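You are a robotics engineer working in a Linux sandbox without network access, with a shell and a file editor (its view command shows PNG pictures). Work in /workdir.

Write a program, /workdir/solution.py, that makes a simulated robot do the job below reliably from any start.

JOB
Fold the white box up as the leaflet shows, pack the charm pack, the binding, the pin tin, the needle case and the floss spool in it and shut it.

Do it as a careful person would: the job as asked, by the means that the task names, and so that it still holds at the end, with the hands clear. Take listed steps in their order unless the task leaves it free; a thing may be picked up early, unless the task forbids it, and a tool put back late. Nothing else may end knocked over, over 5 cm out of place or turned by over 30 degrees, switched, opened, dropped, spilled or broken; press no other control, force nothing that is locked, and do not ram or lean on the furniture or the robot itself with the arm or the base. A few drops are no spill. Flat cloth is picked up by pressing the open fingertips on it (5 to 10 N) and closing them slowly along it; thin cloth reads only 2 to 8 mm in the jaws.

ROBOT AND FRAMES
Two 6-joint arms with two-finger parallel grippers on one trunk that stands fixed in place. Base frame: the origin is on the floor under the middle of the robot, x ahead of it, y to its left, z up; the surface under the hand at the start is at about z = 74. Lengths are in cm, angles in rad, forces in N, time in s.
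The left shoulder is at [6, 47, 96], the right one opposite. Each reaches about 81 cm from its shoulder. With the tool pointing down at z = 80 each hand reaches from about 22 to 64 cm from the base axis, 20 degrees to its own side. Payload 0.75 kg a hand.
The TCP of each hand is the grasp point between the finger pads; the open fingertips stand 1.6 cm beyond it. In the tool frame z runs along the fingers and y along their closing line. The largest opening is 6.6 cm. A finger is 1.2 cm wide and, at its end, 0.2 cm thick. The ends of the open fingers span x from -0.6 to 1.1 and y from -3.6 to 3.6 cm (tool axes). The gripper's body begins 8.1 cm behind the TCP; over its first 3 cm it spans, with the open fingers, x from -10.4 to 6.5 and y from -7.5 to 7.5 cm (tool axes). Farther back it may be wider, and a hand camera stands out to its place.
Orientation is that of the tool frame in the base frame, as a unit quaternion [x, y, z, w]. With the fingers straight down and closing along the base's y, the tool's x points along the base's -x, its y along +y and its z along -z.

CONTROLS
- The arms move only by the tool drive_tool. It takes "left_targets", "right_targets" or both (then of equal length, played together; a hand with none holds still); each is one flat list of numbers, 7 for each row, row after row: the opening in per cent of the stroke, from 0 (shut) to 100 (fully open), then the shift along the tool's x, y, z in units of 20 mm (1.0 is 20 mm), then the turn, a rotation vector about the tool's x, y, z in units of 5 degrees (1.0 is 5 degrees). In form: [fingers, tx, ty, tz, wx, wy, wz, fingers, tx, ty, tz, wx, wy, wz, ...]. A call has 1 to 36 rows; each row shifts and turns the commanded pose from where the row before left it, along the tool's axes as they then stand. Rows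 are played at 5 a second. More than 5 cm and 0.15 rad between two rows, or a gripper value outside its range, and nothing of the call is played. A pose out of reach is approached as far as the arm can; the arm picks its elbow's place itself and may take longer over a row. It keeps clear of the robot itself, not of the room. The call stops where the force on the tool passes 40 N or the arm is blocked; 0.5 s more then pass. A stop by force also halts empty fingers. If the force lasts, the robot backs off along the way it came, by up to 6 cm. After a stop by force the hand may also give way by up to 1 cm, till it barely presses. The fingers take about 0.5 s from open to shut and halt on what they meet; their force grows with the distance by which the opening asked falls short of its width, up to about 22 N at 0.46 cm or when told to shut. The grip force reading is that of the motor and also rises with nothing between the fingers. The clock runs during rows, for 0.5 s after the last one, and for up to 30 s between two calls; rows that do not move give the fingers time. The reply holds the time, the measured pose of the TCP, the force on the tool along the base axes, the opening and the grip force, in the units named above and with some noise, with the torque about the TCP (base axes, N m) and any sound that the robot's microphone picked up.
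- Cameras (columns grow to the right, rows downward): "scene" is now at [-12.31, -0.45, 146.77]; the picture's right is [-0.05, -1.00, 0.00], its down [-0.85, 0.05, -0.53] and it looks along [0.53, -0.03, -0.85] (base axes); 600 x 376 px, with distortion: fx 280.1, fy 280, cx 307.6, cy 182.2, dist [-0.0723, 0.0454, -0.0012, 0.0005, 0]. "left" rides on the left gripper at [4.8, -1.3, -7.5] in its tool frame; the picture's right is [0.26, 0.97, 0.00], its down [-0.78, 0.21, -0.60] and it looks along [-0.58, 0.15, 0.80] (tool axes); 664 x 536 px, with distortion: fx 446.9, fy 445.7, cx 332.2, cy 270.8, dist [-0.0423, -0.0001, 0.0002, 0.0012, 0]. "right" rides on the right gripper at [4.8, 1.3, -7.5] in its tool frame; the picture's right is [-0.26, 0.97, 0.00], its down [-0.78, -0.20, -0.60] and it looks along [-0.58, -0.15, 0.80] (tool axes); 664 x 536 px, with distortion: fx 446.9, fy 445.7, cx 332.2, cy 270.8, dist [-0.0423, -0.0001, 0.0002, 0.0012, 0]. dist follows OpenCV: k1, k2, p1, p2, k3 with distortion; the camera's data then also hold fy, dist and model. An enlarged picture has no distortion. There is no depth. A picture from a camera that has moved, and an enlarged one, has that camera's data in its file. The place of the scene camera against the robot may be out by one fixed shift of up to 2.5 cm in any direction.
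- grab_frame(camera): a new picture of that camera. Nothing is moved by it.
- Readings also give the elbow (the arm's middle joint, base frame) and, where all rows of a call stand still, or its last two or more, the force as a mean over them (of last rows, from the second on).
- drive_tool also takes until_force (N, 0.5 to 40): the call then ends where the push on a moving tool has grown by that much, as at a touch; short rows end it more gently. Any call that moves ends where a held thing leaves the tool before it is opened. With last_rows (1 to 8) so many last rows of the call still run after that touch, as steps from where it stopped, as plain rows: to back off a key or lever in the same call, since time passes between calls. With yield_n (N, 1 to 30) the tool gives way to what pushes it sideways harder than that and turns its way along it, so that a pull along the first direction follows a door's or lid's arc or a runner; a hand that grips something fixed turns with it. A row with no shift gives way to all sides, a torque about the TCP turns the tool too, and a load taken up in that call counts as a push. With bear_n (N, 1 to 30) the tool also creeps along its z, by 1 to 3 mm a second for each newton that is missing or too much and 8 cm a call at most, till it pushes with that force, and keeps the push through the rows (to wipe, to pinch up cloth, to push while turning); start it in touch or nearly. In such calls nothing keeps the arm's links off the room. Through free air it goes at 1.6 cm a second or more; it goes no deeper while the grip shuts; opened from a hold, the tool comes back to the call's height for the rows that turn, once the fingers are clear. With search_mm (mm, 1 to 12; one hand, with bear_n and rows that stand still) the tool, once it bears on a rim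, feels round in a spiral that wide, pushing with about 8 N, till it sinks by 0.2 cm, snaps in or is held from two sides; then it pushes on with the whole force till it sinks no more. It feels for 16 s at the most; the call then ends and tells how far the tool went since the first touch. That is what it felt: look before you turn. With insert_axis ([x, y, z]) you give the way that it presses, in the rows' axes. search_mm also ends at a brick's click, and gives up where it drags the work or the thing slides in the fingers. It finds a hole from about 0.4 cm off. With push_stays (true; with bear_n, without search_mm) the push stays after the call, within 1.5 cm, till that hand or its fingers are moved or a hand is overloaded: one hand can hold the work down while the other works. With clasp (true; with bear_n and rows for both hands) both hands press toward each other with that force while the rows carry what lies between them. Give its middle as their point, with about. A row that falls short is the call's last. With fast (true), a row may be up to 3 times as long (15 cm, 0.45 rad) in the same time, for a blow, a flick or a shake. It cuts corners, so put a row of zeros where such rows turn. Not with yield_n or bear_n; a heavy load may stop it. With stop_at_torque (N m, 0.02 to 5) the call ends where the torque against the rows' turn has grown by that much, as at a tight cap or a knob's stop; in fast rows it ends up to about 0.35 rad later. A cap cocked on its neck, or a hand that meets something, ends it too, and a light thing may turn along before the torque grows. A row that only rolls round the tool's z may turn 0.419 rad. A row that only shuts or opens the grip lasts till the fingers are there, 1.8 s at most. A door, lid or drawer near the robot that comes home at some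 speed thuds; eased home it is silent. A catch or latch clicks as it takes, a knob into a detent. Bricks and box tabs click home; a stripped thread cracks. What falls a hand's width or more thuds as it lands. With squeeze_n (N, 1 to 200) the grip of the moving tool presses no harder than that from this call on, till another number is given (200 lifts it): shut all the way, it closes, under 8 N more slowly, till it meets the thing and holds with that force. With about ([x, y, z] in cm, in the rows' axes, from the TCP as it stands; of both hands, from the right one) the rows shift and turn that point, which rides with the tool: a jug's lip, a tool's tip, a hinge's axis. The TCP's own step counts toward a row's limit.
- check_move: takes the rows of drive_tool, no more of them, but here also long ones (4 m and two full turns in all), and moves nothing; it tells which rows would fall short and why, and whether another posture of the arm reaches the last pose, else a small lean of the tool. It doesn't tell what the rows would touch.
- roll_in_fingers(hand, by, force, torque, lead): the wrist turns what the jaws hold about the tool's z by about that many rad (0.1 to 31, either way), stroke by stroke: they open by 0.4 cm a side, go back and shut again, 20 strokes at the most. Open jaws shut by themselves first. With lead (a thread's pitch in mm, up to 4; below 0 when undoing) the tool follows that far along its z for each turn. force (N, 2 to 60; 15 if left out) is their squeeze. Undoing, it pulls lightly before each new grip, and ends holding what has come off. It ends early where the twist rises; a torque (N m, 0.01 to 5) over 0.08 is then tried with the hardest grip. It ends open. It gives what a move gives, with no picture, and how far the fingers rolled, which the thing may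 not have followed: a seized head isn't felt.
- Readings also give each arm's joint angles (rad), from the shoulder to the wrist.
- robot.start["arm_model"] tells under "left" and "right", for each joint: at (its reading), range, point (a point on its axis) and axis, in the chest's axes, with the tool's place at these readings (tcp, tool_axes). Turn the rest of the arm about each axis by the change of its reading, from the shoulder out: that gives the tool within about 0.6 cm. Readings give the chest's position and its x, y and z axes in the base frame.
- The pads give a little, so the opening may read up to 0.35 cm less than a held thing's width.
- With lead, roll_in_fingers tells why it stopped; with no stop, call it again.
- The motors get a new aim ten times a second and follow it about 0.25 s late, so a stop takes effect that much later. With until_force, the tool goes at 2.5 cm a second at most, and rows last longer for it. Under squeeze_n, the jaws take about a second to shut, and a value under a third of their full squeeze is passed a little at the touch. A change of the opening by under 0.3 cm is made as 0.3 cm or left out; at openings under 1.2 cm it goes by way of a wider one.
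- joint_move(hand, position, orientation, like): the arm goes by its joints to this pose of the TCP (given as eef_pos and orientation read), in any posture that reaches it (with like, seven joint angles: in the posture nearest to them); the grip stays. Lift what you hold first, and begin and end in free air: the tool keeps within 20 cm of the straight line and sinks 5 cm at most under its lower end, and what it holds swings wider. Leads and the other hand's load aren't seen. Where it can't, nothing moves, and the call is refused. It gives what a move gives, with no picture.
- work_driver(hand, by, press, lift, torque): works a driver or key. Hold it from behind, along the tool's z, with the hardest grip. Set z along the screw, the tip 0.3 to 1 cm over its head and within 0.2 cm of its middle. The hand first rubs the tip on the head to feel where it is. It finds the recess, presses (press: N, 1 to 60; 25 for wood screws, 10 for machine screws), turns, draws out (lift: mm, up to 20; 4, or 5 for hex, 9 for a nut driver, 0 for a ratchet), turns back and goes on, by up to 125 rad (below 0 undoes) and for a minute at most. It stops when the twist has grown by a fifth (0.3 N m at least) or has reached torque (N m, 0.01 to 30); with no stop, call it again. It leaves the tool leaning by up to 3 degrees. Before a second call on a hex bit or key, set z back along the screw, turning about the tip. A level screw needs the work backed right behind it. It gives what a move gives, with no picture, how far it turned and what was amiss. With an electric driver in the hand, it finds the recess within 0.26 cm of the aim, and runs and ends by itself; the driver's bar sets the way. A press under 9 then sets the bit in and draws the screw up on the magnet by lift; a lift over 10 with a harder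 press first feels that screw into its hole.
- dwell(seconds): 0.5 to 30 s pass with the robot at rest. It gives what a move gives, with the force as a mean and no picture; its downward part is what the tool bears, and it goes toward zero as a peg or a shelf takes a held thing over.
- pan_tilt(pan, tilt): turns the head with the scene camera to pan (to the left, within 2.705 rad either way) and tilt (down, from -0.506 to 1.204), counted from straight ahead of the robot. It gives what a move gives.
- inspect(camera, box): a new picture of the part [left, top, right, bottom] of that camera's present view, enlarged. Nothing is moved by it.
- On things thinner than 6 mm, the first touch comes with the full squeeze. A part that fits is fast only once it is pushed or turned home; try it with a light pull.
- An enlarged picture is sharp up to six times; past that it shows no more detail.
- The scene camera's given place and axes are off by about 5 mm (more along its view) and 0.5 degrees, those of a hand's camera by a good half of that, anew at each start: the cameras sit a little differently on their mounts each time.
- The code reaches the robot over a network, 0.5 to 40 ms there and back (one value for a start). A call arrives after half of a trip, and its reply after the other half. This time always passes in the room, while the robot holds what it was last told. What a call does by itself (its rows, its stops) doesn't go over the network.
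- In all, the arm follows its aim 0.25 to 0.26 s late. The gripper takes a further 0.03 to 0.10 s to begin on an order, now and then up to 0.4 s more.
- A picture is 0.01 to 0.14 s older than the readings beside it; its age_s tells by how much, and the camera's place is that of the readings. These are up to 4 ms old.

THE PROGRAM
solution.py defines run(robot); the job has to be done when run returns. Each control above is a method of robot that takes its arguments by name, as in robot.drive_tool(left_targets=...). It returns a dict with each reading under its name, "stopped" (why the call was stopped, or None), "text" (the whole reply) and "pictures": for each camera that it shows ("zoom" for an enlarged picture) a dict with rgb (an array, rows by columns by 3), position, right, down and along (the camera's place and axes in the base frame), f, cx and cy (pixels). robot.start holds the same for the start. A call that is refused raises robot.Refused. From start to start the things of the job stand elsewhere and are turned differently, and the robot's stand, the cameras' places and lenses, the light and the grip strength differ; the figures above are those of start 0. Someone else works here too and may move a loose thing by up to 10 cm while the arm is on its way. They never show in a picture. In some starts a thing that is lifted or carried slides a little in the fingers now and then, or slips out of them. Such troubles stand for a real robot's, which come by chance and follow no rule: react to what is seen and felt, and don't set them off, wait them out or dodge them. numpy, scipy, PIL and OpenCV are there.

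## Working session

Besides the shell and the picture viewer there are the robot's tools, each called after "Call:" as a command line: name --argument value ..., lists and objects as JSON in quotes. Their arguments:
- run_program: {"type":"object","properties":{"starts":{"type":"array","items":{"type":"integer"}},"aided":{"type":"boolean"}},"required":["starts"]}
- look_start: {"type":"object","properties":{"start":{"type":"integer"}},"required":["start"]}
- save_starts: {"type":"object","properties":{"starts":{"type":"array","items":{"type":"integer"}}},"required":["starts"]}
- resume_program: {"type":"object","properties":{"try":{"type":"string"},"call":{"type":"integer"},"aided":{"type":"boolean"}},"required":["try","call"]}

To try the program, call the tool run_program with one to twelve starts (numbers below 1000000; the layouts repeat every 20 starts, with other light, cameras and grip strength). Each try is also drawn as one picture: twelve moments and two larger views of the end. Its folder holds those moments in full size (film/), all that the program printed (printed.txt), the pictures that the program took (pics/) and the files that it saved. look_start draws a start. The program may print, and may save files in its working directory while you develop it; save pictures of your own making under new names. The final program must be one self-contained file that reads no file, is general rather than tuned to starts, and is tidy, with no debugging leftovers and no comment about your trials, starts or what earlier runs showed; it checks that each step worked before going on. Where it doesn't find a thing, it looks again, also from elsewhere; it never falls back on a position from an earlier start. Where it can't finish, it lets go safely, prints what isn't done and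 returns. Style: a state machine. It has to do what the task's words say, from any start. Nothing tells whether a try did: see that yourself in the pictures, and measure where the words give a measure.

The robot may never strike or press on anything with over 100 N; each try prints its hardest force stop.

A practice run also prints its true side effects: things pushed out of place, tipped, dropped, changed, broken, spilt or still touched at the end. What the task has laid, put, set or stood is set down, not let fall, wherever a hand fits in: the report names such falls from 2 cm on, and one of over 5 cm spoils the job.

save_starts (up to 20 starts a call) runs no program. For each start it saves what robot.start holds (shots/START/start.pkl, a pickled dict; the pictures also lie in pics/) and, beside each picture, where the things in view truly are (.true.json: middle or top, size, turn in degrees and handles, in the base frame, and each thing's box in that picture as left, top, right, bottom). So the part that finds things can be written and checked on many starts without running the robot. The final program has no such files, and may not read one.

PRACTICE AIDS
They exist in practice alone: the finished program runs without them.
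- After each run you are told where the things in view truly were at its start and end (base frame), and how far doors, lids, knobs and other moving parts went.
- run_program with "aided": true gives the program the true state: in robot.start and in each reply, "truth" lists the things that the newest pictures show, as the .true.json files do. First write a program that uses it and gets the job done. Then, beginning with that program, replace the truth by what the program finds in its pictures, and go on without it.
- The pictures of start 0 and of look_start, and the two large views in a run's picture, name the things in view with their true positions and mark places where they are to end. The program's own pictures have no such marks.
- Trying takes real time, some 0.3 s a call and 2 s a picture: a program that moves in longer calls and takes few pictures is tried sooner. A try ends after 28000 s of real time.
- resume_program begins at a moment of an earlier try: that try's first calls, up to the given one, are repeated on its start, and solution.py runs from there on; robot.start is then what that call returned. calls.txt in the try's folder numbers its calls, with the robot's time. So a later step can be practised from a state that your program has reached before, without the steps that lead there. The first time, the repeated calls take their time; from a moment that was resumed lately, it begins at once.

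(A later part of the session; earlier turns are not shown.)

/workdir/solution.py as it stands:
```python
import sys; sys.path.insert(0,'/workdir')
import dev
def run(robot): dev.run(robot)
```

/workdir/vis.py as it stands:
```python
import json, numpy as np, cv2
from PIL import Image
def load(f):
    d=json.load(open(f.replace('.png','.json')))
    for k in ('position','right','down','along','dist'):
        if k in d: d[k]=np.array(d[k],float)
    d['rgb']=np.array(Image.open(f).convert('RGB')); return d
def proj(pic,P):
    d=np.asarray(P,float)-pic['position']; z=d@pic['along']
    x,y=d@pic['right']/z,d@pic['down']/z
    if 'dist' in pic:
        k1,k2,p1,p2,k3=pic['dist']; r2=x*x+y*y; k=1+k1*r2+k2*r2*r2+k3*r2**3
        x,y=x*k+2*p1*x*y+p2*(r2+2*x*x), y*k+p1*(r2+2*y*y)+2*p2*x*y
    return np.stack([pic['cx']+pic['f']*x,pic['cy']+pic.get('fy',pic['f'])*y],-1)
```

```bash
cd /workdir && cat src/b_sight.py && cat dev.py && cat show.py && cat build.py
```

```text
# ---------------------------------------------------------------- seeing

class View:
    """A picture, its camera, and the steps from white card to something darker in it."""
    DIRECTIONS = 12

    def __init__(self, picture):
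        self.rgb = picture['rgb']
        self.eye = np.array(picture['position'], float)
        self.axes = Rotation.from_matrix(np.array([picture[k] for k in ('right', 'down', 'along')]).T).as_matrix()
        self.focal = vec(picture['f'], picture.get('fy', picture['f']))
        self.centre = vec(picture['cx'], picture['cy'])
        self.distortion = picture.get('dist', np.zeros(5))
        self.size = np.array(self.rgb.shape[1::-1])
        red, _, blue = cv2.split(cv2.GaussianBlur(self.rgb.astype(np.float32), (0, 0), 0.8))
        level = np.percentile(blue, 95)
        dark = cv2.morphologyEx((red < 0.38 * np.percentile(red, 95)).astype(np.uint8), cv2.MORPH_OPEN, np.ones((9, 9)))
        self.hidden = cv2.dilate(dark, np.ones((7, 7))) > 0
        white = np.maximum(cv2.dilate(blue, np.ones((5, 5))), 0.6 * level)
        self.fall = [-cv2.Sobel(blue, cv2.CV_32F, *order) / 8 / white * ~self.hidden for order in ((1, 0), (0, 1))]
        self.maps = {}

    def project(self, points, camera=None):
        eye, axes = camera or (self.eye, self.axes)
        local = (points - eye) @ axes
        depth = np.maximum(local[..., 2], 0.5 * np.hypot(local[..., 0], local[..., 1]))
        x, y = local[..., 0] / depth, local[..., 1] / depth
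        k1, k2, p1, p2, k3 = self.distortion
        r2 = x * x + y * y
        k = 1 + r2 * (k1 + r2 * (k2 + r2 * k3))
        return self.centre + self.focal * np.stack(
            [x * k + 2 * p1 * x * y + p2 * (r2 + 2 * x * x), y * k + p1 * (r2 + 2 * y * y) + 2 * p2 * x * y], -1)

    def edge_normals(self, points, across):
        """Directions in the picture that cross the edges at these points outward."""
        pixels = self.project(points)
        along = unit(self.project(points + 0.05 * unit(np.cross(across, points - self.eye))) - pixels)
        normals = along[:, ::-1] * [1, -1]
        return normals * np.sign(((self.project(points + 0.05 * across) - pixels) * normals).sum(1))[:, None]

    def shows(self, pixels):
        index = np.clip(np.rint(pixels), 0, self.size - 1).astype(int)
        return ((pixels > 3) & (pixels < self.size - 4)).all(-1) & ~self.hidden[index[..., 1], index[..., 0]]

    @staticmethod
    def strength(along, aside):
        return np.clip((along - 0.02) / 0.035, 0, 1) * (np.abs(aside) < 0.6 * along)

    def support(self, pixels, normals, slack):
        """How well an edge with these normals shows within 'slack' of these pixels, from 0 to 1."""
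        if slack not in self.maps:
            gx, gy = self.fall
            size = 2 * slack + 1
            self.maps[slack] = np.array([
                cv2.blur(cv2.dilate(self.strength(gx * cosd(a) + gy * sind(a), gx * sind(a) - gy * cosd(a))
                                    .astype(np.float32), np.ones((size, size))), (size, size))
                for a in np.arange(self.DIRECTIONS) * 360 / self.DIRECTIONS])
        index = np.clip(np.rint(pixels), 0, self.size - 1).astype(int)
        way = np.rint(np.arctan2(normals[..., 1], normals[..., 0]) / (2 * np.pi) * self.DIRECTIONS).astype(int)
        return np.where(self.shows(pixels), self.maps[slack][way % self.DIRECTIONS, index[..., 1], index[..., 0]], 0.2)

    def nearest(self, pixels, normals, radius):
        """The edges nearest to these pixels along their normals, and where one was found."""
        offsets = np.arange(-radius - 1, radius + 1.1, 0.5)
        line = pixels[:, None] + offsets[:, None] * normals[:, None]
        gx, gy = (map_coordinates(g, [line[..., 1], line[..., 0]], order=1) for g in self.fall)
        along = gx * normals[:, :1] + gy * normals[:, 1:]
        score = self.strength(along, gx * normals[:, 1:] - gy * normals[:, :1])[:, 2:-2]
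        before, here, after = along[:, :-4], along[:, 2:-2], along[:, 4:]
        peak = (here >= along[:, 1:-3]) & (here >= along[:, 3:-1])
        best = (score * peak * (1 - 0.6 * np.abs(offsets[2:-2]) / radius)).argmax(1)
        at = np.arange(len(best)), best
        bend = np.minimum(before[at] - 2 * here[at] + after[at], -1e-6)
        offset = offsets[2:-2][best] + np.clip(0.5 * (before[at] - after[at]) / bend, -0.5, 0.5)
        return pixels + offset[:, None] * normals, (score * peak)[at] * self.shows(pixels) > 0.3


def edges_of(box, view):
    """Index, shift, place and picture normal of the rim points that should show in this view."""
    index, shift, across = box.rim_seen(view.eye)
    points = box.rim()[index] + shift
    return index, shift, points, view.edge_normals(points, across)


def agreement(box, view, radius=2):
    """The share of the expected edges that the picture shows, and their number."""
    _, _, points, normals = edges_of(box, view)
    pixels = view.project(points)
    found = view.nearest(pixels, normals, radius)[1].sum()
    return found / max(view.shows(pixels).sum(), 30), found


def search_place(box, view, reach, swing, step):
    """The box at the place within 'reach' and 'swing' where its edges suit the picture best."""
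    _, _, points, normals = edges_of(box, view)
    keep = np.linalg.norm(view.project(points) - view.size / 2, axis=1) < view.size[0]
    points, normals = (a[keep][::1 + keep.sum() // 250] for a in (points, normals))
    if not len(points):
        return box
    middle = points.mean(0)
    slack = int(np.ceil(0.7 * step * view.focal[0] / np.median(np.linalg.norm(points - view.eye, axis=1))))
    turn_step = np.degrees(step / np.sqrt(((points - middle) ** 2).sum(1).mean()))
    grid = steps(-reach - step, reach, step)
    shifts = np.array([(x, y, 0) for x in grid for y in grid])
    best = -1, box
    for yaw in steps(-swing - turn_step, swing, turn_step):
        R = turn(UP, yaw)
        pixels = view.project((middle + (points - middle) @ R.T) + shifts[:, None])
        score = view.support(pixels, normals @ R[:2, :2], slack).mean(1)
        if score.max() > best[0]:
            origin = middle + R @ (box.origin - middle) + shifts[score.argmax()]
            best = score.max(), Box((*origin[:2], box.place[2] + yaw), box.angle)
    return best[1]


def search_angle(box, view, crease, low, high):
    """The box with that crease at the angle within the limits that suits the picture best."""
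    def score(angle):
        trial = Box(box.place, {**box.angle, crease: angle})
        index, shift, across = trial.rim_seen(view.eye)
        points = trial.rim()[index] + shift
        support = view.support(view.project(points), view.edge_normals(points, across), 1)
        return (support - 0.35) @ np.linalg.norm(across, axis=1)

    return Box(box.place, {**box.angle, crease: max(steps(low - 2.5, high, 2.5), key=score)})


def fit_edges(view, model, spread, radii):
    """Gauss-Newton fit to the picture's edges. model(x) gives a function from x to pixels, and their normals."""
    x = np.zeros(len(spread))
    for radius in radii:
        place, normals = model(x)
        pixels = place(x)
        found, good = view.nearest(pixels, normals, radius)
        slope = np.array([((place(x + 0.01 * d) - pixels) * normals).sum(1) / 0.01 for d in np.diag(spread)]).T
        miss, now, change = ((pixels - found) * normals).sum(1), x / spread, np.zeros(len(x))
        for _ in range(4):
            weight = good / (1 + ((miss + slope @ change) / (0.4 * radius)) ** 2) ** 2 / (0.5 * radius) ** 2
            change = -np.linalg.solve(slope.T @ (slope * weight[:, None]) + np.eye(len(x)),
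                                      slope.T @ (weight * miss) + now)
        x = x + change * spread
    return x


def fit_box(box, view, doubt):
    """Refines place and crease angles; 'doubt' holds the spread of the angles that may have changed."""
    def varied(x):
        return Box(box.place + x[:3], {**box.angle, **{c: box.angle[c] + d for c, d in zip(doubt, x[3:])}})

    def model(x):
        index, shift, _, normals = edges_of(varied(x), view)
        return lambda y: view.project(varied(y).rim()[index] + shift), normals

    return varied(fit_edges(view, model, vec(1, 1, 3, *doubt.values()), (6, 4, 3, 2)))


def track(box, view, windows, doubt):
    """Fits a box that lies about right; the creases in 'windows' may be anywhere between their limits."""
    for _ in range(2 if windows else 0):
        box = fit_box(box, view, dict.fromkeys(windows, 30))
        for crease, limits in windows.items():
            box = search_angle(box, view, crease, *limits)
    return fit_box(box, view, doubt)


def displaced(camera, x):
    return camera[0] + x[:3], spin(x[3:]) @ camera[1]


def fit_camera(box, view, spread, radii):
    """Moves the view's camera to where the box's edges suit its picture."""
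    start = view.eye, view.axes

    def model(x):
        view.eye, view.axes = displaced(start, x)
        _, _, points, normals = edges_of(box, view)
        return lambda y: view.project(points, displaced(start, y)), normals

    view.eye, view.axes = displaced(start, fit_edges(view, model, np.repeat(spread, 3), radii))


def align_camera(box, view):
    """Like fit_camera, for a camera that may be centimetres and degrees from where it is thought to be."""
    seen = search_place(box, view, 5.0, 8, 0.6)
    view.eye, view.axes = box.outside(seen.inside(view.eye)), box.axes @ seen.axes.T @ view.axes
    fit_camera(box, view, (1.5, 0.06), (24, 16, 10, 6, 4, 3))
"""Dev wrapper: logs calls and truth to log.txt, pickles the job at each state for resume."""
import sys, pickle, time, traceback, numpy as np
import job as J
np.set_printoptions(precision=2, suppress=True, linewidth=200)
NAMES={'left side':'left side','right side':'right side','front wall':'front','wall top':'top','inner wall':'inner','back wall':'back','lid':'lid','lid flap':'tuck','left lid wing':'left wing','right lid wing':'right wing',**{e:e for e in ('left front ear','right front ear','left back ear','right back ear')}}
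SH={'left side':'Ls','right side':'Rs','front':'Fw','top':'Wt','inner':'Iw','back':'Bw','lid':'Lid','tuck':'Tk','left wing':'LW','right wing':'RW','left front ear':'LF','right front ear':'RF','left back ear':'LB','right back ear':'RB'}
class D: n=0; T={}; ang={}; old={}; oldp=np.zeros(3); f=None; pics=0; looks=[]
def log(*a):
    if D.f is None: D.f=open('log.txt','w')
    print(*a,file=D.f,flush=True)
def true_place():
    if 'white box' not in D.T: return np.zeros(3)
    t=D.T['white box']; yaw=t['yaw']; ys=[]
    for a,b,k in (('left side','right side',0),('front wall','back wall',90)):
        if 'white box '+a in D.fresh and 'white box '+b in D.fresh:
            d=np.array(D.T['white box '+b]['pivot'])-D.T['white box '+a]['pivot']
            ys.append((np.degrees(np.arctan2(d[1],d[0]))-k+180)%360-180)
    if ys and abs(np.mean(ys)-yaw)<1.5: yaw=np.mean(ys)
    return np.r_[t['centre'][:2],yaw]
def take(r):
    if r.get('truth'): D.fresh={t['name'] for t in r['truth']}
    for t in r.get('truth') or []:
        D.T[t['name']]=t
        if t['name'][10:] in NAMES: D.ang[NAMES[t['name'][10:]]]=t['now']
def changes():
    out=''; p=true_place()
    if np.abs((p-D.oldp)/[1,1,4]).max()>0.15: out+=f'box{p.round(1)} '; D.oldp=p
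    if D.T.get('white box',{}).get('tilt'): out+=f"tilt{D.T['white box']['tilt']} "
    for k,v in D.ang.items():
        if abs(v-D.old.get(k,0))>0.9: out+=f'{SH[k]}={v:.0f} '; D.old[k]=v
    return out
call0=J.Rig.call
def call(self,control,**kw):
    r=call0(self,control,**kw); D.n+=1; take(r); D.pics+=control=='inspect'
    f=sys._getframe(1); hand=None
    while f.f_code.co_name in ('go','fly','settle','visit','wait','park','zoom','<listcomp>','together'):
        if isinstance(f.f_locals.get('self'),J.Hand): hand=f.f_locals['self']
        f=f.f_back
    s=f'[{D.n}] {f.f_code.co_name}:{f.f_lineno}'
    for h in (self.left,self.right):
        if h.name+'_targets' in kw:
            p,R=h.pose(); g=self.box.inside(h.goal[0])
            s+=f" {h.name[0]} p={p.round(1)} e={(p-g).round(1)} F={h.force.round().astype(int)} w={h.width} g={float(h.read('finger_force')):.0f}"
    if control!='drive_tool': s+=' '+control
    if r.get('stopped'): s+=' STOP '+r['stopped'][8:90]
    s+=''.join(' '+l for l in r['text'].split('\n') if l.startswith('heard'))
    log(s,'|',changes())
    return r
J.Rig.call=call
J.Rig.note=lambda self,t:log('   #',t)
look0=J.Rig.look
def look(self,*a,**kw):
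    t=time.process_time(); before=self.box; r=look0(self,*a,**kw); b=self.box; e=b.place-true_place()
    log(f'   LOOK {time.process_time()-t:.1f}s place={b.place.round(1)} err={e.round(2)}',' '.join(f'{SH[k]}={b.angle[k]:.0f}({b.angle[k]-D.ang.get(k,0):+.0f})' for k in sorted(self.worked)))
    D.looks.append(dict(n=D.n,zooms=D.pics,before=(before.place,before.angle),args=a,place=true_place(),ang=dict(D.ang),err=self.scene_error,worked=set(self.worked),seen=(b.place,b.angle)))
    pickle.dump(D.looks,open('looks.pkl','wb'))
    return r
J.Rig.look=look
solve0=J.Arm.solve
def solve(self,p,R,q):
    q,e=solve0(self,p,R,q)
    if (e>0.15 or abs(q[5])>3.05) and sys._getframe(1).f_code.co_name=='rows' and D.miss!=D.n: D.miss=D.n; log('   IK miss',p.round(1),round(e,2),q.round(2))
    return q,e
J.Arm.solve=solve; D.miss=-1; D.fresh=set()
def key(r): return np.r_[r['t']/300,r['left_joint angles'],r['right_joint angles']]
def find_state(r):
    import glob
    best=min(((np.abs(row[1:]-key(r)).max(),-int(f.split('/')[3][:3]),f.split('/')[3],int(row[0])) for f in glob.glob('/workdir/runs/*/states.txt') for row in np.loadtxt(f,ndmin=2)))
    print('resumed',best); return best[2:]
def save(job,state):
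    rig=job.rig; robot,last=rig.robot,rig.last; rig.robot=None; rig.last={k:v for k,v in last.items() if k!='pictures'}
    rig.scene.maps={}; keep=rig.scene.rgb,rig.scene.fall,rig.scene.hidden; rig.scene.rgb=rig.scene.fall=rig.scene.hidden=None
    print(D.n,*key(last),file=open('states.txt','a'))
    pickle.dump((job,state,D.T,D.ang),open(f'state_{D.n:04d}.pkl','wb')); rig.robot,rig.last=robot,last
    rig.scene.rgb,rig.scene.fall,rig.scene.hidden=keep
def run(robot,resume=None,until=None,first=None,script=None):
    take(robot.start)
    if resume is None and robot.start['t']>1: resume=find_state(robot.start)
    if resume:
        job,name,D.T,D.ang=pickle.load(open(f'/workdir/runs/{resume[0]}/state_{resume[1]:04d}.pkl','rb')); D.n=resume[1]; D.fresh=set(); take(robot.start)
        job.rig.robot=robot; fresh=J.Job.__new__(J.Job); name=first or name
    else: job=J.Job(robot); name='find_blank'
    try:
        if script: return script(job)
        while name and name!=until:
            log(f'== {name} @{D.n}'); s=getattr(job,name)(); name=s and s.__name__
            save(job,name)
        log('== END',name,D.n)
    except Exception as e:
        log(traceback.format_exc()); print('FAILED',repr(e))
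    print(name,D.n,true_place().round(1),' '.join(f'{SH[k]}={v:.0f}' for k,v in D.ang.items() if abs(v)>1))
"""python3 show.py RUN [from to] : digest or a range of calls"""
import sys,re,glob
for d in sorted(glob.glob(f'/workdir/runs/{sys.argv[1]}*')):
    L=open(d+'/log.txt').read().split('\n'); print('#####',d[14:])
    if len(sys.argv)>2:
        n=0
        for l in L:
            m=re.match(r'\[(\d+)\]',l); n=int(m.group(1)) if m else n
            if int(sys.argv[2])<=n<=int(sys.argv[3]) and not re.search(r'(inspect_box|look):\d+',l): print(re.sub(r'\s+',' ',re.sub(r':\d+','',l)).replace('[ ','[').replace(' ]',']')[:170])
        continue
    out=""; e0=(0,0,0); state=None; ang={}; peak={}; n=0
    for l in L:
        m=re.match(r'== (\w+) @(\d+)',l)
        if m:
            if m.group(1)!=state: state=m.group(1); out+=f'\n{state}:'
            out+=f' @{m.group(2)}'; peak={}
        elif l.startswith('['):
            n=int(re.match(r'\[(\d+)',l).group(1))
            for k,v in re.findall(r'(\w+)=(-?\d+) ',l.split('|')[-1]+' '): peak[k]=max(peak.get(k,-99),int(v))
            if 'STOP' in l: x=re.search(r'at (\d+) N',l); out+=f" !{n}{'F' if 'force' in l else 'H' if 'held' in l else '?'}"
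            if 'heard' in l: out+=' '+re.search(r'heard: ([^|]*)',l).group(1).strip()
            if 'carry' in l or 'slide' in l: out+=' mv'
        elif 'LOOK' in l:
            e=[float(x) for x in re.search(r'err=\[(.*?)\]',l).group(1).split()]
            A={k:(int(v),int(x)) for k,v,x in re.findall(r'(\w+)=(-?\d+)\(([-+]\d+)\)',l)}
            for k,(v,x) in A.items():
                if abs(v-x-ang.get(k,(0,0))[0]+ang.get(k,(0,0))[1])>2 or abs(x-ang.get(k,(0,0))[1])>3: out+=f" {k}{v-x}({x:+d})"+(f"^{peak[k]}" if peak.get(k,0)>v-x+8 else '')
            ang=A
            if max(abs(e[0]-e0[0]),abs(e[1]-e0[1]),abs(e[2]-e0[2])/4)>0.25: out+=f" E{e[0]:.1f},{e[1]:.1f},{e[2]:.1f}"; e0=e
        elif 'IK miss' in l: out+=f' IK{n+1}'
        elif l.startswith('   #'): out+=' ['+l[5:]+']'
        elif l.startswith(('job.','== END')) or 'Error' in l: out+='\n'+l
    print(out.strip())
import glob
open('/workdir/job.py','w').write(''.join(open(f).read() for f in sorted(glob.glob('/workdir/src/[a-z]_*.py'))))
```

```bash
cd /workdir && cat fake.py devvis.py replay.py && ls runs | tail -30 && ls shots && ls runs/073_start1 | head -50 && cat runs/073_start1/states.txt
```

```text
"""Kinematic dry run: no physics, no vision."""
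import os, sys, pickle, numpy as np
from scipy.spatial.transform import Rotation as Rot
import dev, job as J
class Fake:
    def __init__(s,start=0):
        s.start=pickle.load(open(f'/workdir/shots/{start}/start.pkl','rb')); s.r=dict(s.start); s.r['text']=''; s.r.pop('pictures'); s.t=0
        s.arm={h:J.Arm(s.start['arm_model'][h],np.array([0,0,96.])) for h in ('left','right')}
        s.cmd={h:(np.array(s.start[h+'_eef_pos']),Rot.from_quat(s.start[h+'_orientation']).as_matrix()) for h in s.arm}
        s.q={h:s.arm[h].home.copy() for h in s.arm}; s.trace=[]
    def drive_tool(s,**kw):
        n=max(len(kw.get(h+'_targets',[]))//7 for h in s.arm); s.t+=n*0.2+0.5; assert 1<=n<=36
        for i in range(n):
          for h in s.arm:
            if h+'_targets' not in kw: continue
            row=np.array(kw[h+'_targets'][7*i:7*i+7]); p,R=s.cmd[h]
            assert 0<=row[0]<=100 and np.linalg.norm(row[1:4])*2<=5 and np.radians(np.linalg.norm(row[4:])*5)<=0.15,row
            p=p+R@row[1:4]*2; R=R@J.spin(np.radians(row[4:]*5)); s.cmd[h]=p,R
            q,e=dev.solve0(s.arm[h],p+1.6*R[:,2],R,s.q[h]); s.q[h]=q; t,R,_=s.arm[h].forward(q)
            s.r.update({h+'_eef_pos':t-1.6*R[:,2],h+'_orientation':Rot.from_matrix(R).as_quat(),h+'_gripper_width':round(row[0]*.066,2),h+'_joint angles':np.insert(q,2,0),h+'_contact_force':[0,0,15*(t[2]<75.5)]})
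          s.trace.append((dev.D.n,{h:s.arm[h].forward(s.q[h])[:2] for h in s.arm}))
        return dict(s.r,stopped=None)
    def dwell(s,seconds): s.t+=seconds; return dict(s.r,stopped=None)
NEXT={'front':50,'inner':15}
def look(self,windows=()):
    self.worked|=set(dict(windows))
    for c,(a,b) in dict(windows).items():
        x=self.box.angle[c]
        self.box.angle[c]=NEXT.get(c) or (-20 if b<10 else 86 if 'ear' in c else 17 if x<8 else 37 if x<30 else 66 if x<55 else 90)
def find(self,pan):
    self.box=J.Box(PLACE); self.scene=J.View(self.robot.start['pictures']['scene'])
    for h in (self.left,self.right):
        for p in J.SIGHTS[h.name]: h.visit(*p)
        self.park(h)
    return True
J.Rig.look=look; J.Rig.find_blank=find; J.Rig.calibrate=lambda s:True
roll=J.roll_inner_wall; J.roll_inner_wall=lambda h:roll(h) or True
PLACE=(43,22,-6)
if __name__=='__main__':
    os.makedirs('/tmp/fake',exist_ok=True); os.chdir('/tmp/fake'); f=Fake(); dev.run(f); print('sim time',f.t)
    os.system("grep -A1 'IK miss' log.txt | cut -c1-150 | head -40; grep -A14 Traceback log.txt")
import json, numpy as np, cv2
from PIL import Image
from vis import load
import job as J
def draw(box,view,scale=1):
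    im=cv2.resize(view.rgb,None,fx=scale,fy=scale,interpolation=cv2.INTER_CUBIC) if scale!=1 else view.rgb.copy()
    idx,sh,P,N=J.edges_of(box,view); px=view.project(P); f,ok=view.nearest(px,N,2); s=view.shows(px)
    for p,o,v in zip(px,ok,s):
        if np.abs(p).max()<3000: cv2.circle(im,tuple(int(round((x+0.5)*scale-0.5)) for x in p),1,(0,255,0) if o else (255,0,0) if v else (0,0,255),-1)
    return im
def grid(ims,out,cols=2,scale=1):
    h=max(i.shape[0] for i in ims); w=max(i.shape[1] for i in ims); W=np.zeros((h*((len(ims)+cols-1)//cols),w*cols,3),np.uint8)
    for k,i in enumerate(ims): W[k//cols*h:k//cols*h+i.shape[0],k%cols*w:k%cols*w+i.shape[1]]=i
    if scale!=1: W=cv2.resize(W,None,fx=scale,fy=scale,interpolation=cv2.INTER_AREA)
    Image.fromarray(W).save(out)
"""Offline replay of looks."""
from devvis import *
import pickle, glob, os, sys
np.set_printoptions(precision=2,suppress=True,linewidth=200)
def looks(run):
    for d in sorted(glob.glob(f'/workdir/runs/{run}*')):
        if not os.path.exists(d+'/looks.pkl'): continue
        Z=sorted(glob.glob(d+'/pics/*_zoom.png'),key=lambda f:int(os.path.basename(f).split('_')[0])); C=[int(l.split()[0]) for l in open(d+'/calls.txt') if 'inspect' in l]
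        for L in pickle.load(open(d+'/looks.pkl','rb')):
            k=L['zooms'] if 'zooms' in L else sum(c<=L['n'] for c in C)
            k+=not os.path.exists(d+'/pics/000_scene.png')
            if k>len(Z): continue
            f=Z[k-1]
            if os.path.exists(f): L['f']=f; yield L
def view(L):
    v=J.View(load(L['f'])); v.eye,v.axes=J.displaced((v.eye,v.axes),L['err']); return v
050_start0
051_start0
052_start0
053_start0
054_start0
055_start0
056_start0
057_start0
058_start0
059_start0
060_start1
060_start3
060_start8
061_start1
061_start3
061_start8
062_start8
063_start8
064_start3
064_start8
065_start8
066_start8
067_start8
068_start8
069_start8
070_start8
071_start1
072_start1
072_start3
073_start1
0
1
10
11
12
13
14
15
16
17
18
19
2
3
4
5
6
7
8
9
calls.txt
film
film.png
log.txt
looks.pkl
pics
printed.txt
solution.py
state_0365.pkl
state_0386.pkl
state_0398.pkl
state_0417.pkl
state_0430.pkl
state_0451.pkl
state_0465.pkl
state_0477.pkl
state_0487.pkl
state_0501.pkl
state_0524.pkl
state_0545.pkl
state_0557.pkl
state_0576.pkl
state_0603.pkl
states.txt
365 2.130333333333333 0.459 -0.082 0.0 1.689 -0.009 1.548 0.23 0.651 -0.073 0.0 1.723 0.003 1.473 0.934
386 2.276333333333333 0.469 -0.091 0.0 1.688 -0.021 1.546 0.169 0.649 -0.084 0.0 1.735 0.01 1.466 0.935
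386 2.276333333333333 0.469 -0.091 0.0 1.688 -0.021 1.546 0.169 0.649 -0.084 0.0 1.735 0.01 1.466 0.935
398 2.342 0.471 -0.096 0.0 1.679 -0.037 1.566 0.215 0.648 -0.087 0.0 1.74 0.012 1.468 0.932
417 2.455 0.478 -0.094 0.0 1.702 -0.033 1.541 0.232 0.649 -0.087 0.0 1.742 0.012 1.466 0.932
430 2.519 0.478 -0.087 0.0 1.686 -0.035 1.555 0.269 0.649 -0.087 0.0 1.742 0.012 1.466 0.932
451 2.6726666666666663 0.473 -0.089 0.0 1.689 -0.031 1.55 0.202 0.649 -0.087 0.0 1.742 0.012 1.466 0.934
465 2.744666666666667 0.466 -0.073 0.0 1.691 -0.024 1.548 -1.374 0.649 -0.087 0.0 1.742 0.012 1.466 0.934
477 2.809 0.461 -0.082 0.0 1.696 -0.026 1.546 -1.368 0.649 -0.087 0.0 1.742 0.012 1.466 0.934
487 2.863 0.461 -0.08 0.0 1.682 -0.026 1.557 -1.386 0.649 -0.087 0.0 1.742 0.012 1.466 0.934
501 2.9673333333333334 0.461 -0.094 0.0 1.689 -0.026 1.553 -1.388 0.649 -0.087 0.0 1.742 0.012 1.466 0.934
524 3.0963333333333334 0.459 -0.082 0.0 1.681 -0.026 1.555 -1.368 0.649 -0.087 0.0 1.742 0.012 1.466 0.934
545 3.209 0.48 -0.089 0.0 1.693 -0.035 1.543 -1.026 0.649 -0.087 0.0 1.742 0.012 1.466 0.934
557 3.2663333333333333 0.471 -0.089 0.0 1.691 -0.03 1.548 -1.021 0.649 -0.087 0.0 1.742 0.012 1.466 0.934
576 3.3796666666666666 0.468 -0.084 0.0 1.677 -0.03 1.552 -0.984 0.649 -0.087 0.0 1.742 0.012 1.466 0.934
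603 3.522 0.469 -0.082 0.0 1.679 -0.028 1.555 -0.932 0.649 -0.087 0.0 1.742 0.012 1.466 0.934
603 3.522 0.469 -0.082 0.0 1.679 -0.028 1.555 -0.932 0.649 -0.087 0.0 1.742 0.012 1.466 0.934
```

View /workdir/runs/073_start1/film.png

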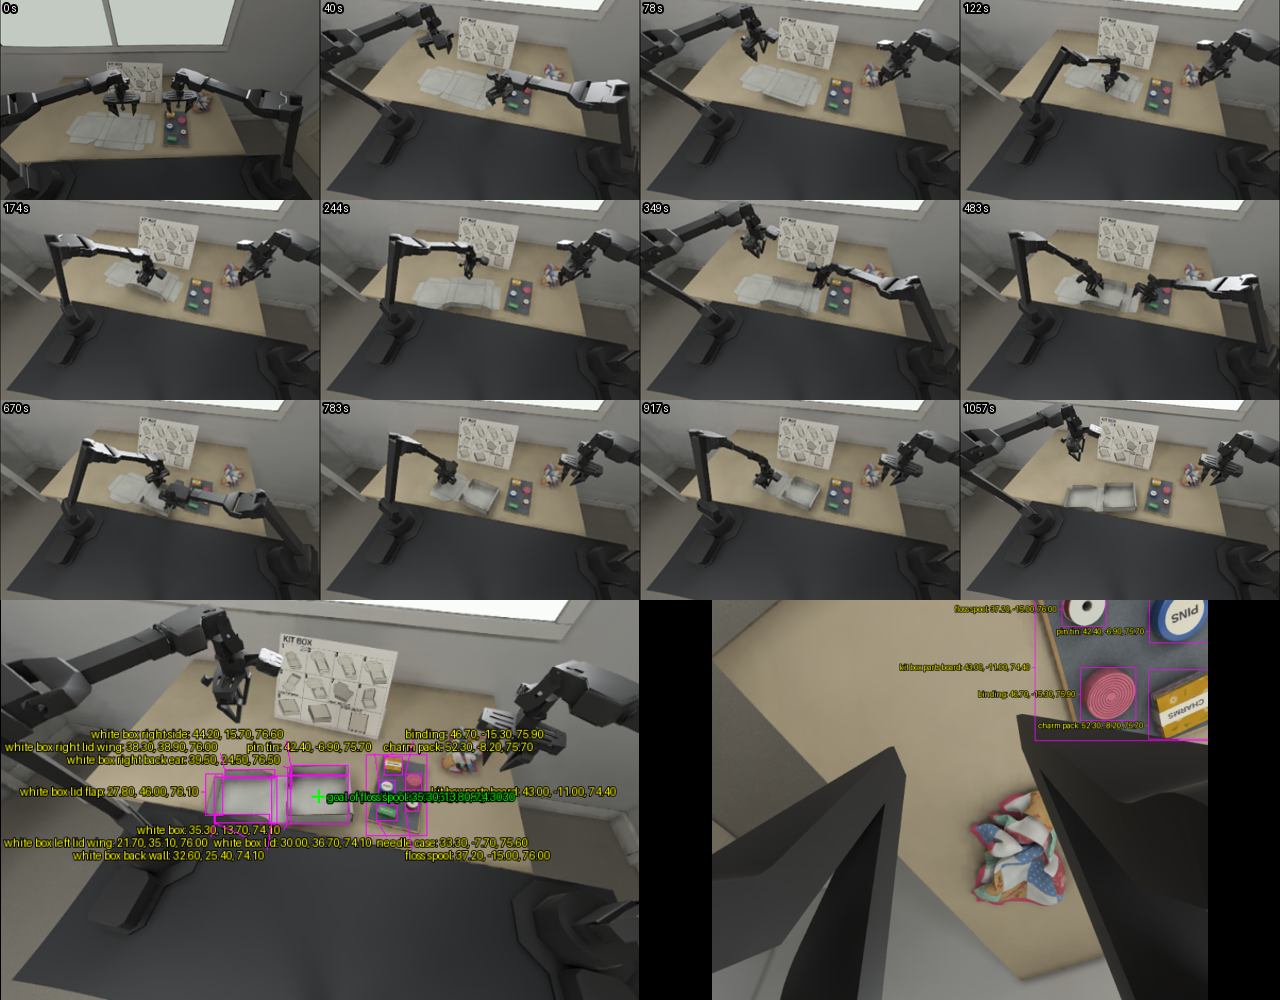

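```bash
cd /workdir && python3 show.py 073 && python3 show.py 072 && cat shots/0/pics/*scene.true.json 2>/dev/null | head -c 5000; ls shots/0 shots/0/pics
```

```text
##### 073_start1
fold_back_ears: @336 mv Fw90(+1) Iw100(+0) LB-22(-1) LF89(-2) Ls90(+0) RB-6(+0) RF89(-2) Rs89(+0) LB86(+0)^146 @365 RB85(+0)^146 @386
fold_lid_flaps: @386 !393F RB85(+4) Tk9(-10) @398 mv Rs91(+0) Tk9(-2) Tk17(+0)^50 @417 Tk37(+1)^78 @430 mv Tk79(+1)^133 @451 !460F LW10(-2) @465 LW25(-2)^54 @477 LW41(-2)^87 @487 LW93(-34)^156 @501 [bent 164 first 153 radius 2.6] LW99(-1)^168 @524 mv RW11(+2) @545 RW32(+0)^70 E0.1,-0.3,-0.3 @557 RW59(+3)^103 @576 [bent 155 first 147 radius 2.5] RW94(+0)^166 @603
== END None 603
##### 072_start1
find_blank: @0 E0.1,0.4,-0.2
fold_sides: @34 Ls14(-1)^41 E0.2,-0.4,-0.0 @44 Ls31(-1)^68 @55 !66F Ls34(-1)^68 @70 Ls81(-1)^136 @86 [bent 159 first 146 radius 3.1] LB-23(+0)^-2 LF-23(+0)^-2 Ls91(-1)^152 @111 mv Rs11(-1) @129 Rs24(-2)^55 @142 Rs36(-5)^76 @153 Rs72(+2)^125 @172 mv [bent 152 first 145 radius 2.9] RB-6(+0) RF-6(+0) Rs86(+1)^143 @208
fold_front_ears: @208 mv LF88(+1)^149 @237 RF87(+1)^148 @260
raise_front: @260 Iw12(+0)^36 @271 mv Fw50(+1)^90 @298
lock_front: @298 mv click, click Fw90(+0) Iw100(+0)^109 Rs89(+0)
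== END fold_back_ears 336
##### 072_start3
find_blank: @0 E-0.6,0.8,0.3
fold_sides: @34 !42F Ls5(-1) E0.4,0.2,0.6 @47 !53F @58 Ls17(-1)^45 @68 Ls31(-1)^67 @80 Ls69(-1)^136 @95 [bent 170 first 146 radius 2.6] Ls82(-2)^140 @119 mv [bent 160 first 146 radius 3.2] LB-25(-1)^-3 LF-24(+0)^-3 Ls91(-1)^153 @151 mv Rs13(-1) @173 Rs24(-3)^57 @185 mv Rs37(-7)^78 @206 Rs77(+2)^131 @220 [bent 170 first 147 radius 3.2] @250 mv [bent 165 first 146 radius 3.0] RB-36(+0)^-4 RF-35(+0)^-4 Rs94(+1)^159 @284
fold_front_ears: @284 mv Rs90(+2) LF86(-1)^145 Ls86(-1) @312 RF85(+1)^148 Rs84(+2) @334
raise_front: @334 mv Rs90(+1) !350F Iw12(-2)^38 @354 mv Fw50(+0)^90 Iw15(+2)^27 @381
lock_front: @381 mv click, click Fw89(+1) Iw100(+0)^109 LF89(-3) Ls90(+0)
== END fold_back_ears 421
{"time_s": 0.0, "things": [{"name": "white box", "centre": [43.1, 22.2, 74.1], "size": [18.3, 19.3, 0.3], "yaw": -6.0, "tilt": 0, "foot_top_z": [74.0, 74.3], "box": [197, 141, 266, 190]}, {"name": "charm pack", "centre": [52.4, -8.8, 75.7], "size": [5.5, 5.5, 1.8], "yaw": -86.0, "tilt": 0, "foot_top_z": [74.8, 76.6], "box": [316, 128, 334, 145]}, {"name": "white box inside", "top": [43.1, 22.4, 74.3], "size": [15.6, 15.6], "yaw": -6.0}, {"name": "binding", "centre": [47.4, -16.4, 75.9], "size": [5.0, 5.0, 2.2], "yaw": -90.0, "tilt": 0, "foot_top_z": [74.8, 77.0], "box": [341, 139, 356, 154]}, {"name": "pin tin", "centre": [42.4, -8.4, 75.7], "size": [4.9, 4.9, 1.9], "yaw": -90.0, "tilt": 0, "foot_top_z": [74.8, 76.7], "box": [319, 152, 334, 167]}, {"name": "needle case", "centre": [33.4, -10.0, 75.6], "size": [5.6, 2.8, 1.7], "yaw": -96.0, "tilt": 0, "foot_top_z": [74.8, 76.5], "box": [324, 178, 343, 189]}, {"name": "floss spool", "centre": [37.9, -16.9, 76.0], "size": [3.2, 3.0, 2.4], "yaw": -90.0, "tilt": 0, "foot_top_z":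 [74.8, 77.2], "box": [349, 163, 360, 176]}, {"name": "white box left side", "centre": [31.6, 23.5, 74.1], "moves": "turns", "axis": [0.11, 0.99, 0.0], "pivot": [34.0, 23.2, 74.1], "now": 0.0, "shut_open": [90.0, 0.0], "box": [193, 186, 256, 204]}, {"name": "white box front wall", "centre": [41.8, 10.2, 74.1], "moves": "turns", "axis": [-0.99, 0.11, 0.0], "pivot": [42.0, 12.6, 74.1], "now": -0.0, "shut_open": [90.0, 0.0], "box": [257, 144, 280, 191]}, {"name": "white box wall top", "centre": [41.5, 7.5, 74.1], "moves": "turns", "axis": [-0.99, 0.11, 0.0], "pivot": [41.5, 7.8, 74.1], "now": -0.0, "shut_open": [90.0, 0.0], "box": [273, 145, 281, 190]}, {"name": "white box left front ear", "centre": [30.3, 11.3, 74.1], "handles": [[31.0, 9.0, 74.1]], "moves": "turns", "axis": [-0.99, 0.11, 0.0], "pivot": [30.5, 14.2, 74.1], "now": -0.0, "shut_open": [90.0, 0.0], "box": [254, 190, 275, 204]}, {"name": "white box back wall", "centre": [44.5, 34.2, 74.1], "moves": "turns", "axis": [0.99, -0.11, 0.0], "pivot": [44.2, 31.8, 74.1], "now": -0.0, "shut_open": [90.0, 0.0], "box": [182, 141, 211, 186]}, {"name": "white box right side", "centre": [54.6, 20.9, 74.1], "moves": "turns", "axis": [-0.11, -0.99, 0.0], "pivot": [52.2, 21.2, 74.1], "now": 0.0, "shut_open": [90.0, 0.0], "box": [212, 131, 267, 144]}, {"name": "white box inner wall", "centre": [41.2, 4.8, 74.1], "handles": [[41.0, 3.3, 74.1]], "moves": "turns", "axis": [-0.99, 0.11, 0.0], "pivot": [41.4, 7.2, 74.1], "now": 0.0, "shut_open": [90.0, 0.0], "box": [275, 145, 296, 190]}, {"name": "white box left back ear", "centre": [33.0, 35.4, 74.1], "handles": [[34.2, 37.4, 74.1]], "moves": "turns", "axis": [0.99, -0.11, 0.0], "pivot": [32.6, 32.8, 74.1], "now": 0.0, "shut_open": [90.0, 0.0], "box": [177, 186, 197, 199]}, {"name":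 "white box right front ear", "centre": [53.2, 8.8, 74.1], "handles": [[52.6, 6.5, 74.1]], "moves": "turns", "axis": [-0.99, 0.11, 0.0], "pivot": [53.6, 11.7, 74.1], "now": -0.0, "shut_open": [90.0, 0.0], "box": [265, 134, 284, 145]}]}shots/0:
pics
start.pkl

shots/0/pics:
000_left.json
000_left.png
000_left.true.json
000_right.json
000_right.png
000_right.true.json
000_scene.json
000_scene.png
000_scene.true.json
```

```bash
cd /workdir && ls v pics | head -60; ls runs/001*/pics runs/002*/pics 2>/dev/null | head -30; cat runs/059_start0/solution.py; cat runs/058_start0/solution.py
```

```text
pics:

v:
a.png
all0.png
all1.png
b.png
c.png
f0.png
f3.png
f6.png
m.png
runs/002_start0/pics:
000_left.json
000_left.png
000_right.json
000_right.png
000_scene.json
000_scene.png
004_scene.json
004_scene.png
005_zoom.json
005_zoom.png
006_zoom.json
006_zoom.png
007_zoom.json
007_zoom.png
008_zoom.json
008_zoom.png
010_left.json
010_left.png
011_zoom.json
011_zoom.png
013_left.json
013_left.png
014_scene.json
014_scene.png
import sys; sys.path.insert(0,'/workdir')
from fold import *
def run(robot):
    b=Rig(robot,resume=728); L,R=b.L,b.R; b.look(55,(0,15,0)); b.rebox()
    R.g=0
    def show(t):
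        b.look(45,(0,3,5)); print(t,L.pose()[0].round(1),L.F.round(),L.w,'R',R.pose()[0].round(1),R.F.round(),'Bw',bw(b),b.truth())
    f=pick(b,L,(0,32.6,0),V)
    p,Ql=L.pose(); Qr=R.pose()[1]
    def tuck(r=3.9,off=0):
        a,l,k=bw(b),b.ang['Lid'],b.ang['Tk']
        return lid_at(a,l,18.14,0)+r*lid_ray(a+l+k)+off*lid_ray(a+l+k-90)
    def lower(z):
        nonlocal p
        for i in range(8):
            e=tuck()[2]-z
            if e<0.3: break
            p=p-UP*min(0.25,e/5); L.go((p,Ql,6.6)); show(tuck().round(1))
    lower(6.3)
    g=tuck(2.6,0.15)
    R.fly([(R.pose()[0]-2.5*V,Qr,0),(g-1.5*V,Qr,0)]); R.settle((g-0.5*V,Qr,0))
    for i in range(12):
        g=g+0.3*V; R.go((g,Qr,0)); show(tuck().round(1))
        if tuck()[1]>-8.4: break
    print('MARK',b.n)
    for i in range(4):
        p=p-UP*0.2; g=g-0.25*UP; L.go((p,Ql,6.6)); R.go((g,Qr,0)); show(tuck().round(1))
        if tuck()[2]<4.6: break
    print('MARK',b.n)
    R.fly([(g-1.5*V,Qr,0),(g-1.5*V+5*UP,Qr,0)]); show('right off')
    q=np.array([0,-7.3,10.]); R.settle((q,Qr,0))
    for z in (7.5,6.5,5.5,5.0,4.6):
        q[2]=z; R.go((q,Qr,0),step=0.7); show(z)
    b.call('dwell',seconds=10)
    L.fly([(p+[0,0.5,0.5],Ql),(p+[0,6,6],Ql)]); show('left off')
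    print('MARK',b.n)
    for z in (5.2,5.8,6.6,8,11):
        q[2]=z; R.go((q,Qr,0),step=0.7); show(z)
    b.call('dwell',seconds=20); show('later')
import sys; sys.path.insert(0,'/workdir')
from fold import *
def run(robot):
    b=Rig(robot,resume=703); L,R=b.L,b.R; b.look(55,(0,15,0)); b.rebox()
    def show(t):
        b.look(45,(0,3,5)); print(t,L.pose()[0].round(1),L.F.round(),L.w,'R',R.pose()[0].round(1),R.F.round(),'Bw',bw(b),b.truth())
    f=pick(b,L,(0,32.6,0),V)
    p,Q=L.pose(); L.fly([(p+[0,1,4],Q,6.6),(p+[0,3,9],Q,6.6),(p+[0,22,8],Q,6.6)]); show('rest'); b.rebox(); print('MARK',b.n)
    if b.T['white box']['tilt']>1: return
    Q=frame(U,[0,sind(30),-cosd(30)])
    if Q[1,0]>0: Q=Q@rot('z',180)
    print(roll_margin(b,R,[((0,-9.3,2.3),Q)]))
    p=np.array([0,-10.6,2.5])
    R.fly((p+[0,-2,7],Q,0)); R.settle((p,Q,0),'stop')
    def P(t,off=0):
        a=np.interp(t,[103,130,150,165],[51,76,87,90])
        return front_at(lid_at(a,t-a,4.5,-0.35-off),42,f)
    p,Ql,w=P(103,1); L.fly((p+[0,4,4],Ql,w)); L.settle((p,Ql,w))
    for a,c in ((103,120),(120,135),(135,145),(145,152),(152,157)):
        r=L.go([P(t) for t in np.linspace(a,c,5)[1:]]); show(c)
        if r['stopped']: return
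    print('MARK',b.n)
```

```bash
cd /workdir && grep -n "^def " fold.py; sed -n '/^def lid_point/,$p' fold.py
```

```text
2:def cosd(a): return np.cos(np.radians(a))
3:def sind(a): return np.sin(np.radians(a))
17:def gap_for(th,d,lean):
21:def stroke(b,H,hinge,out,flip,W,th0,last,N=14,S=6,hold=12,v=True):
51:def pin(b,H,p,R,N=15,w=6.6):
55:def unpin(b,H):
57:def frame(y,pref):
60:def shift(b,H,c,yaw,s=1,ths=80):
68:def approach(b,H,p,near=52):
71:def ear_pose(b,H,s,e,ths,th,flip,r=4.6,h=3.0,w=0):
77:def ear(b,H,s,e,flip,last=150,hold=5):
88:def both(b,lw,rw,tag=None,**kw):
94:def ray(a): return np.array([0,-cosd(a),sind(a)])
95:def chain(a,h,r,off=0.15):
98:def far_at(tip,lean,w):
101:def near_at(tip,lean,w=6.6):
103:def lift_flap(b,H,last=80):
116:def drag(b,H,d):
119:def roll_in(b,H,a0,h0,r=3.6):
132:def bite(b,H,hinge,out,flip,W,top=45,d=0.5,N=20,S=14,l0=-3.3,share=0.4,gap=0.6,tag=None,hold=0):
149:def chisel(b,H,h0,last=78):
159:def stroke(b,H,hinge,out,flip,W,th0,last,N=15,hold=12,v=None,top=42,Nf=28):
207:def crease(b,H,name,hinge,out,flip,W,last,rest,n=7,**kw):
211:def wrench(p,*loads):
213:def roll_in(b,H,a0,h0,r=4.1,u=-4.9,K=1.8):
231:def carry(b,H,p,R,c,yaw,w=3.5):
239:def roll_margin(b,H,poses):
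244:def pick(b,H,hinge,out):
247:def lid_ray(t): return np.array([0,cosd(t),sind(t)])
248:def lid_point(t,rho,off=0,a=None):
251:def hold_front(b,H,u=-6.5,lean=40):
255:def let_go(b,H):
257:def lift_lid(b,H,flip,top=50):
264:def rear_at(tip,l,flip,w=6.6):
266:def lid_pose(t,flip,off=0,a=None):
270:def bw(b):
273:def ridge_pose(t,flip,w=3.0,up=0,back=0):
277:def lift_by_wing(b,H,top=55,s=-1,th=100):
287:def lid_at(a,l,rho,off=-0.15):
289:def front_at(tip,l,flip,w=6.6):
def lid_point(t,rho,off=0,a=None):
    if a is None: a=np.interp(t,[0,20,70,126,170,180],[0,12,39,66,85,90])
    return np.array([0,9.66,0.15])+4.8*lid_ray(a)+rho*lid_ray(t)+off*lid_ray(t+90)
def hold_front(b,H,u=-6.5,lean=40):
    p=np.array([u,-9.3,3.0]); R=frame(V,[sind(lean),0,-cosd(lean)])
    if R[2,0]>0: R=R@rot('z',180)
    H.fly((p-6*R[:,2]+2*UP,R,3.5),squeeze_n=200); H.settle((p,R,3.5)); H.go([(p,R,2),(p,R,0),(p,R,0),(p,R,0)],'hold')
def let_go(b,H):
    p,R=H.pose(); H.fly([(p,R,2),(p,R,3),(p,R,3),(p-7*R[:,2],R,3)])
def lift_lid(b,H,flip,top=50):
    def P(t,w):
        l=max(0,t-12)*0.9; return lid_point(t,18.2,2.4),frame(flip*lid_ray(l),lid_ray(l-90)),w
    p,R,w=P(0,3.5); H.fly((p+7*UP,R,w),squeeze_n=200); H.settle((p,R,w)); H.go([P(0,w) for w in (1.5,0,0,0)],'tuck')
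    H.go([P(t,0) for t in np.linspace(0,top,14)[1:]],'lift'); b.call('dwell',seconds=3)
    H.go([P(t,0) for t in np.linspace(top,20,8)[1:]],'down')
    p,R,w=P(20,4); H.fly([(p,R,w)]*3+[(p-6*R[:,2],R,w)],'off')
def rear_at(tip,l,flip,w=6.6):
    y=lid_ray(-l); return tip-y*w/2,frame(flip*y,lid_ray(-90-l)),w
def lid_pose(t,flip,off=0,a=None):
    l=np.interp(t,[50,120,170],[40,25,0])
    tip=lid_point(t,18.14,-0.15-off,a)-2.5*lid_ray(max(t,50))
    return rear_at(tip,l,flip)
def bw(b):
    c,yaw=b.boxpose(); d=rot('z',yaw).T@(np.array(b.T['white box lid']['pivot'])-c)
    b.ang['Bw']=np.degrees(np.arctan2(d[2]-0.15,d[1]-9.66)); return round(b.ang['Bw'])
def ridge_pose(t,flip,w=3.0,up=0,back=0):
    l=np.interp(t,[120,170],[20,-20]); C=lid_point(t,18.29,-0.15,min(90,t-30))+back*V+up*UP
    tip=C-1.9*lid_ray(t)
    return rear_at(tip,l,flip,w)
def lift_by_wing(b,H,top=55,s=-1,th=100):
    a=-s*U*(-cosd(th))+UP*sind(th); n=np.cross(V,a)
    def P(t,w,f):
        Q=rot('x',t*0.6); p=lid_point(t,14.0,2.4*sind(th))+U*(s*8.58+2.4*a[0])
        return p,Q@frame(f*n,-a),w
    f=max((1,-1),key=lambda f:roll_margin(b,H,[P(0,0,f),P(top,0,f)]))
    p,R,w=P(0,3.0,f); H.fly((p-7*R[:,2],R,w),squeeze_n=12); H.settle((p,R,w)); H.go([P(0,w,f) for w in (1.5,0,0,0,0)],'wing')
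    H.go([P(t,0,f) for t in np.linspace(0,top,14)[1:]],'lift'); b.call('dwell',seconds=3)
    H.go([P(t,0,f) for t in np.linspace(top,25,8)[1:]],'down')
    p,R,w=P(25,3,f); H.fly([(p,R,w)]*3+[(p-6*R[:,2],R,w)],'off',squeeze_n=200)
def lid_at(a,l,rho,off=-0.15):
    return np.array([0,9.66,0.15])+4.8*lid_ray(a)+rho*lid_ray(a+l)+off*lid_ray(a+l+90)
def front_at(tip,l,flip,w=6.6):
    y=lid_ray(-l); return tip+y*w/2,frame(flip*y,lid_ray(-90-l)),w
```

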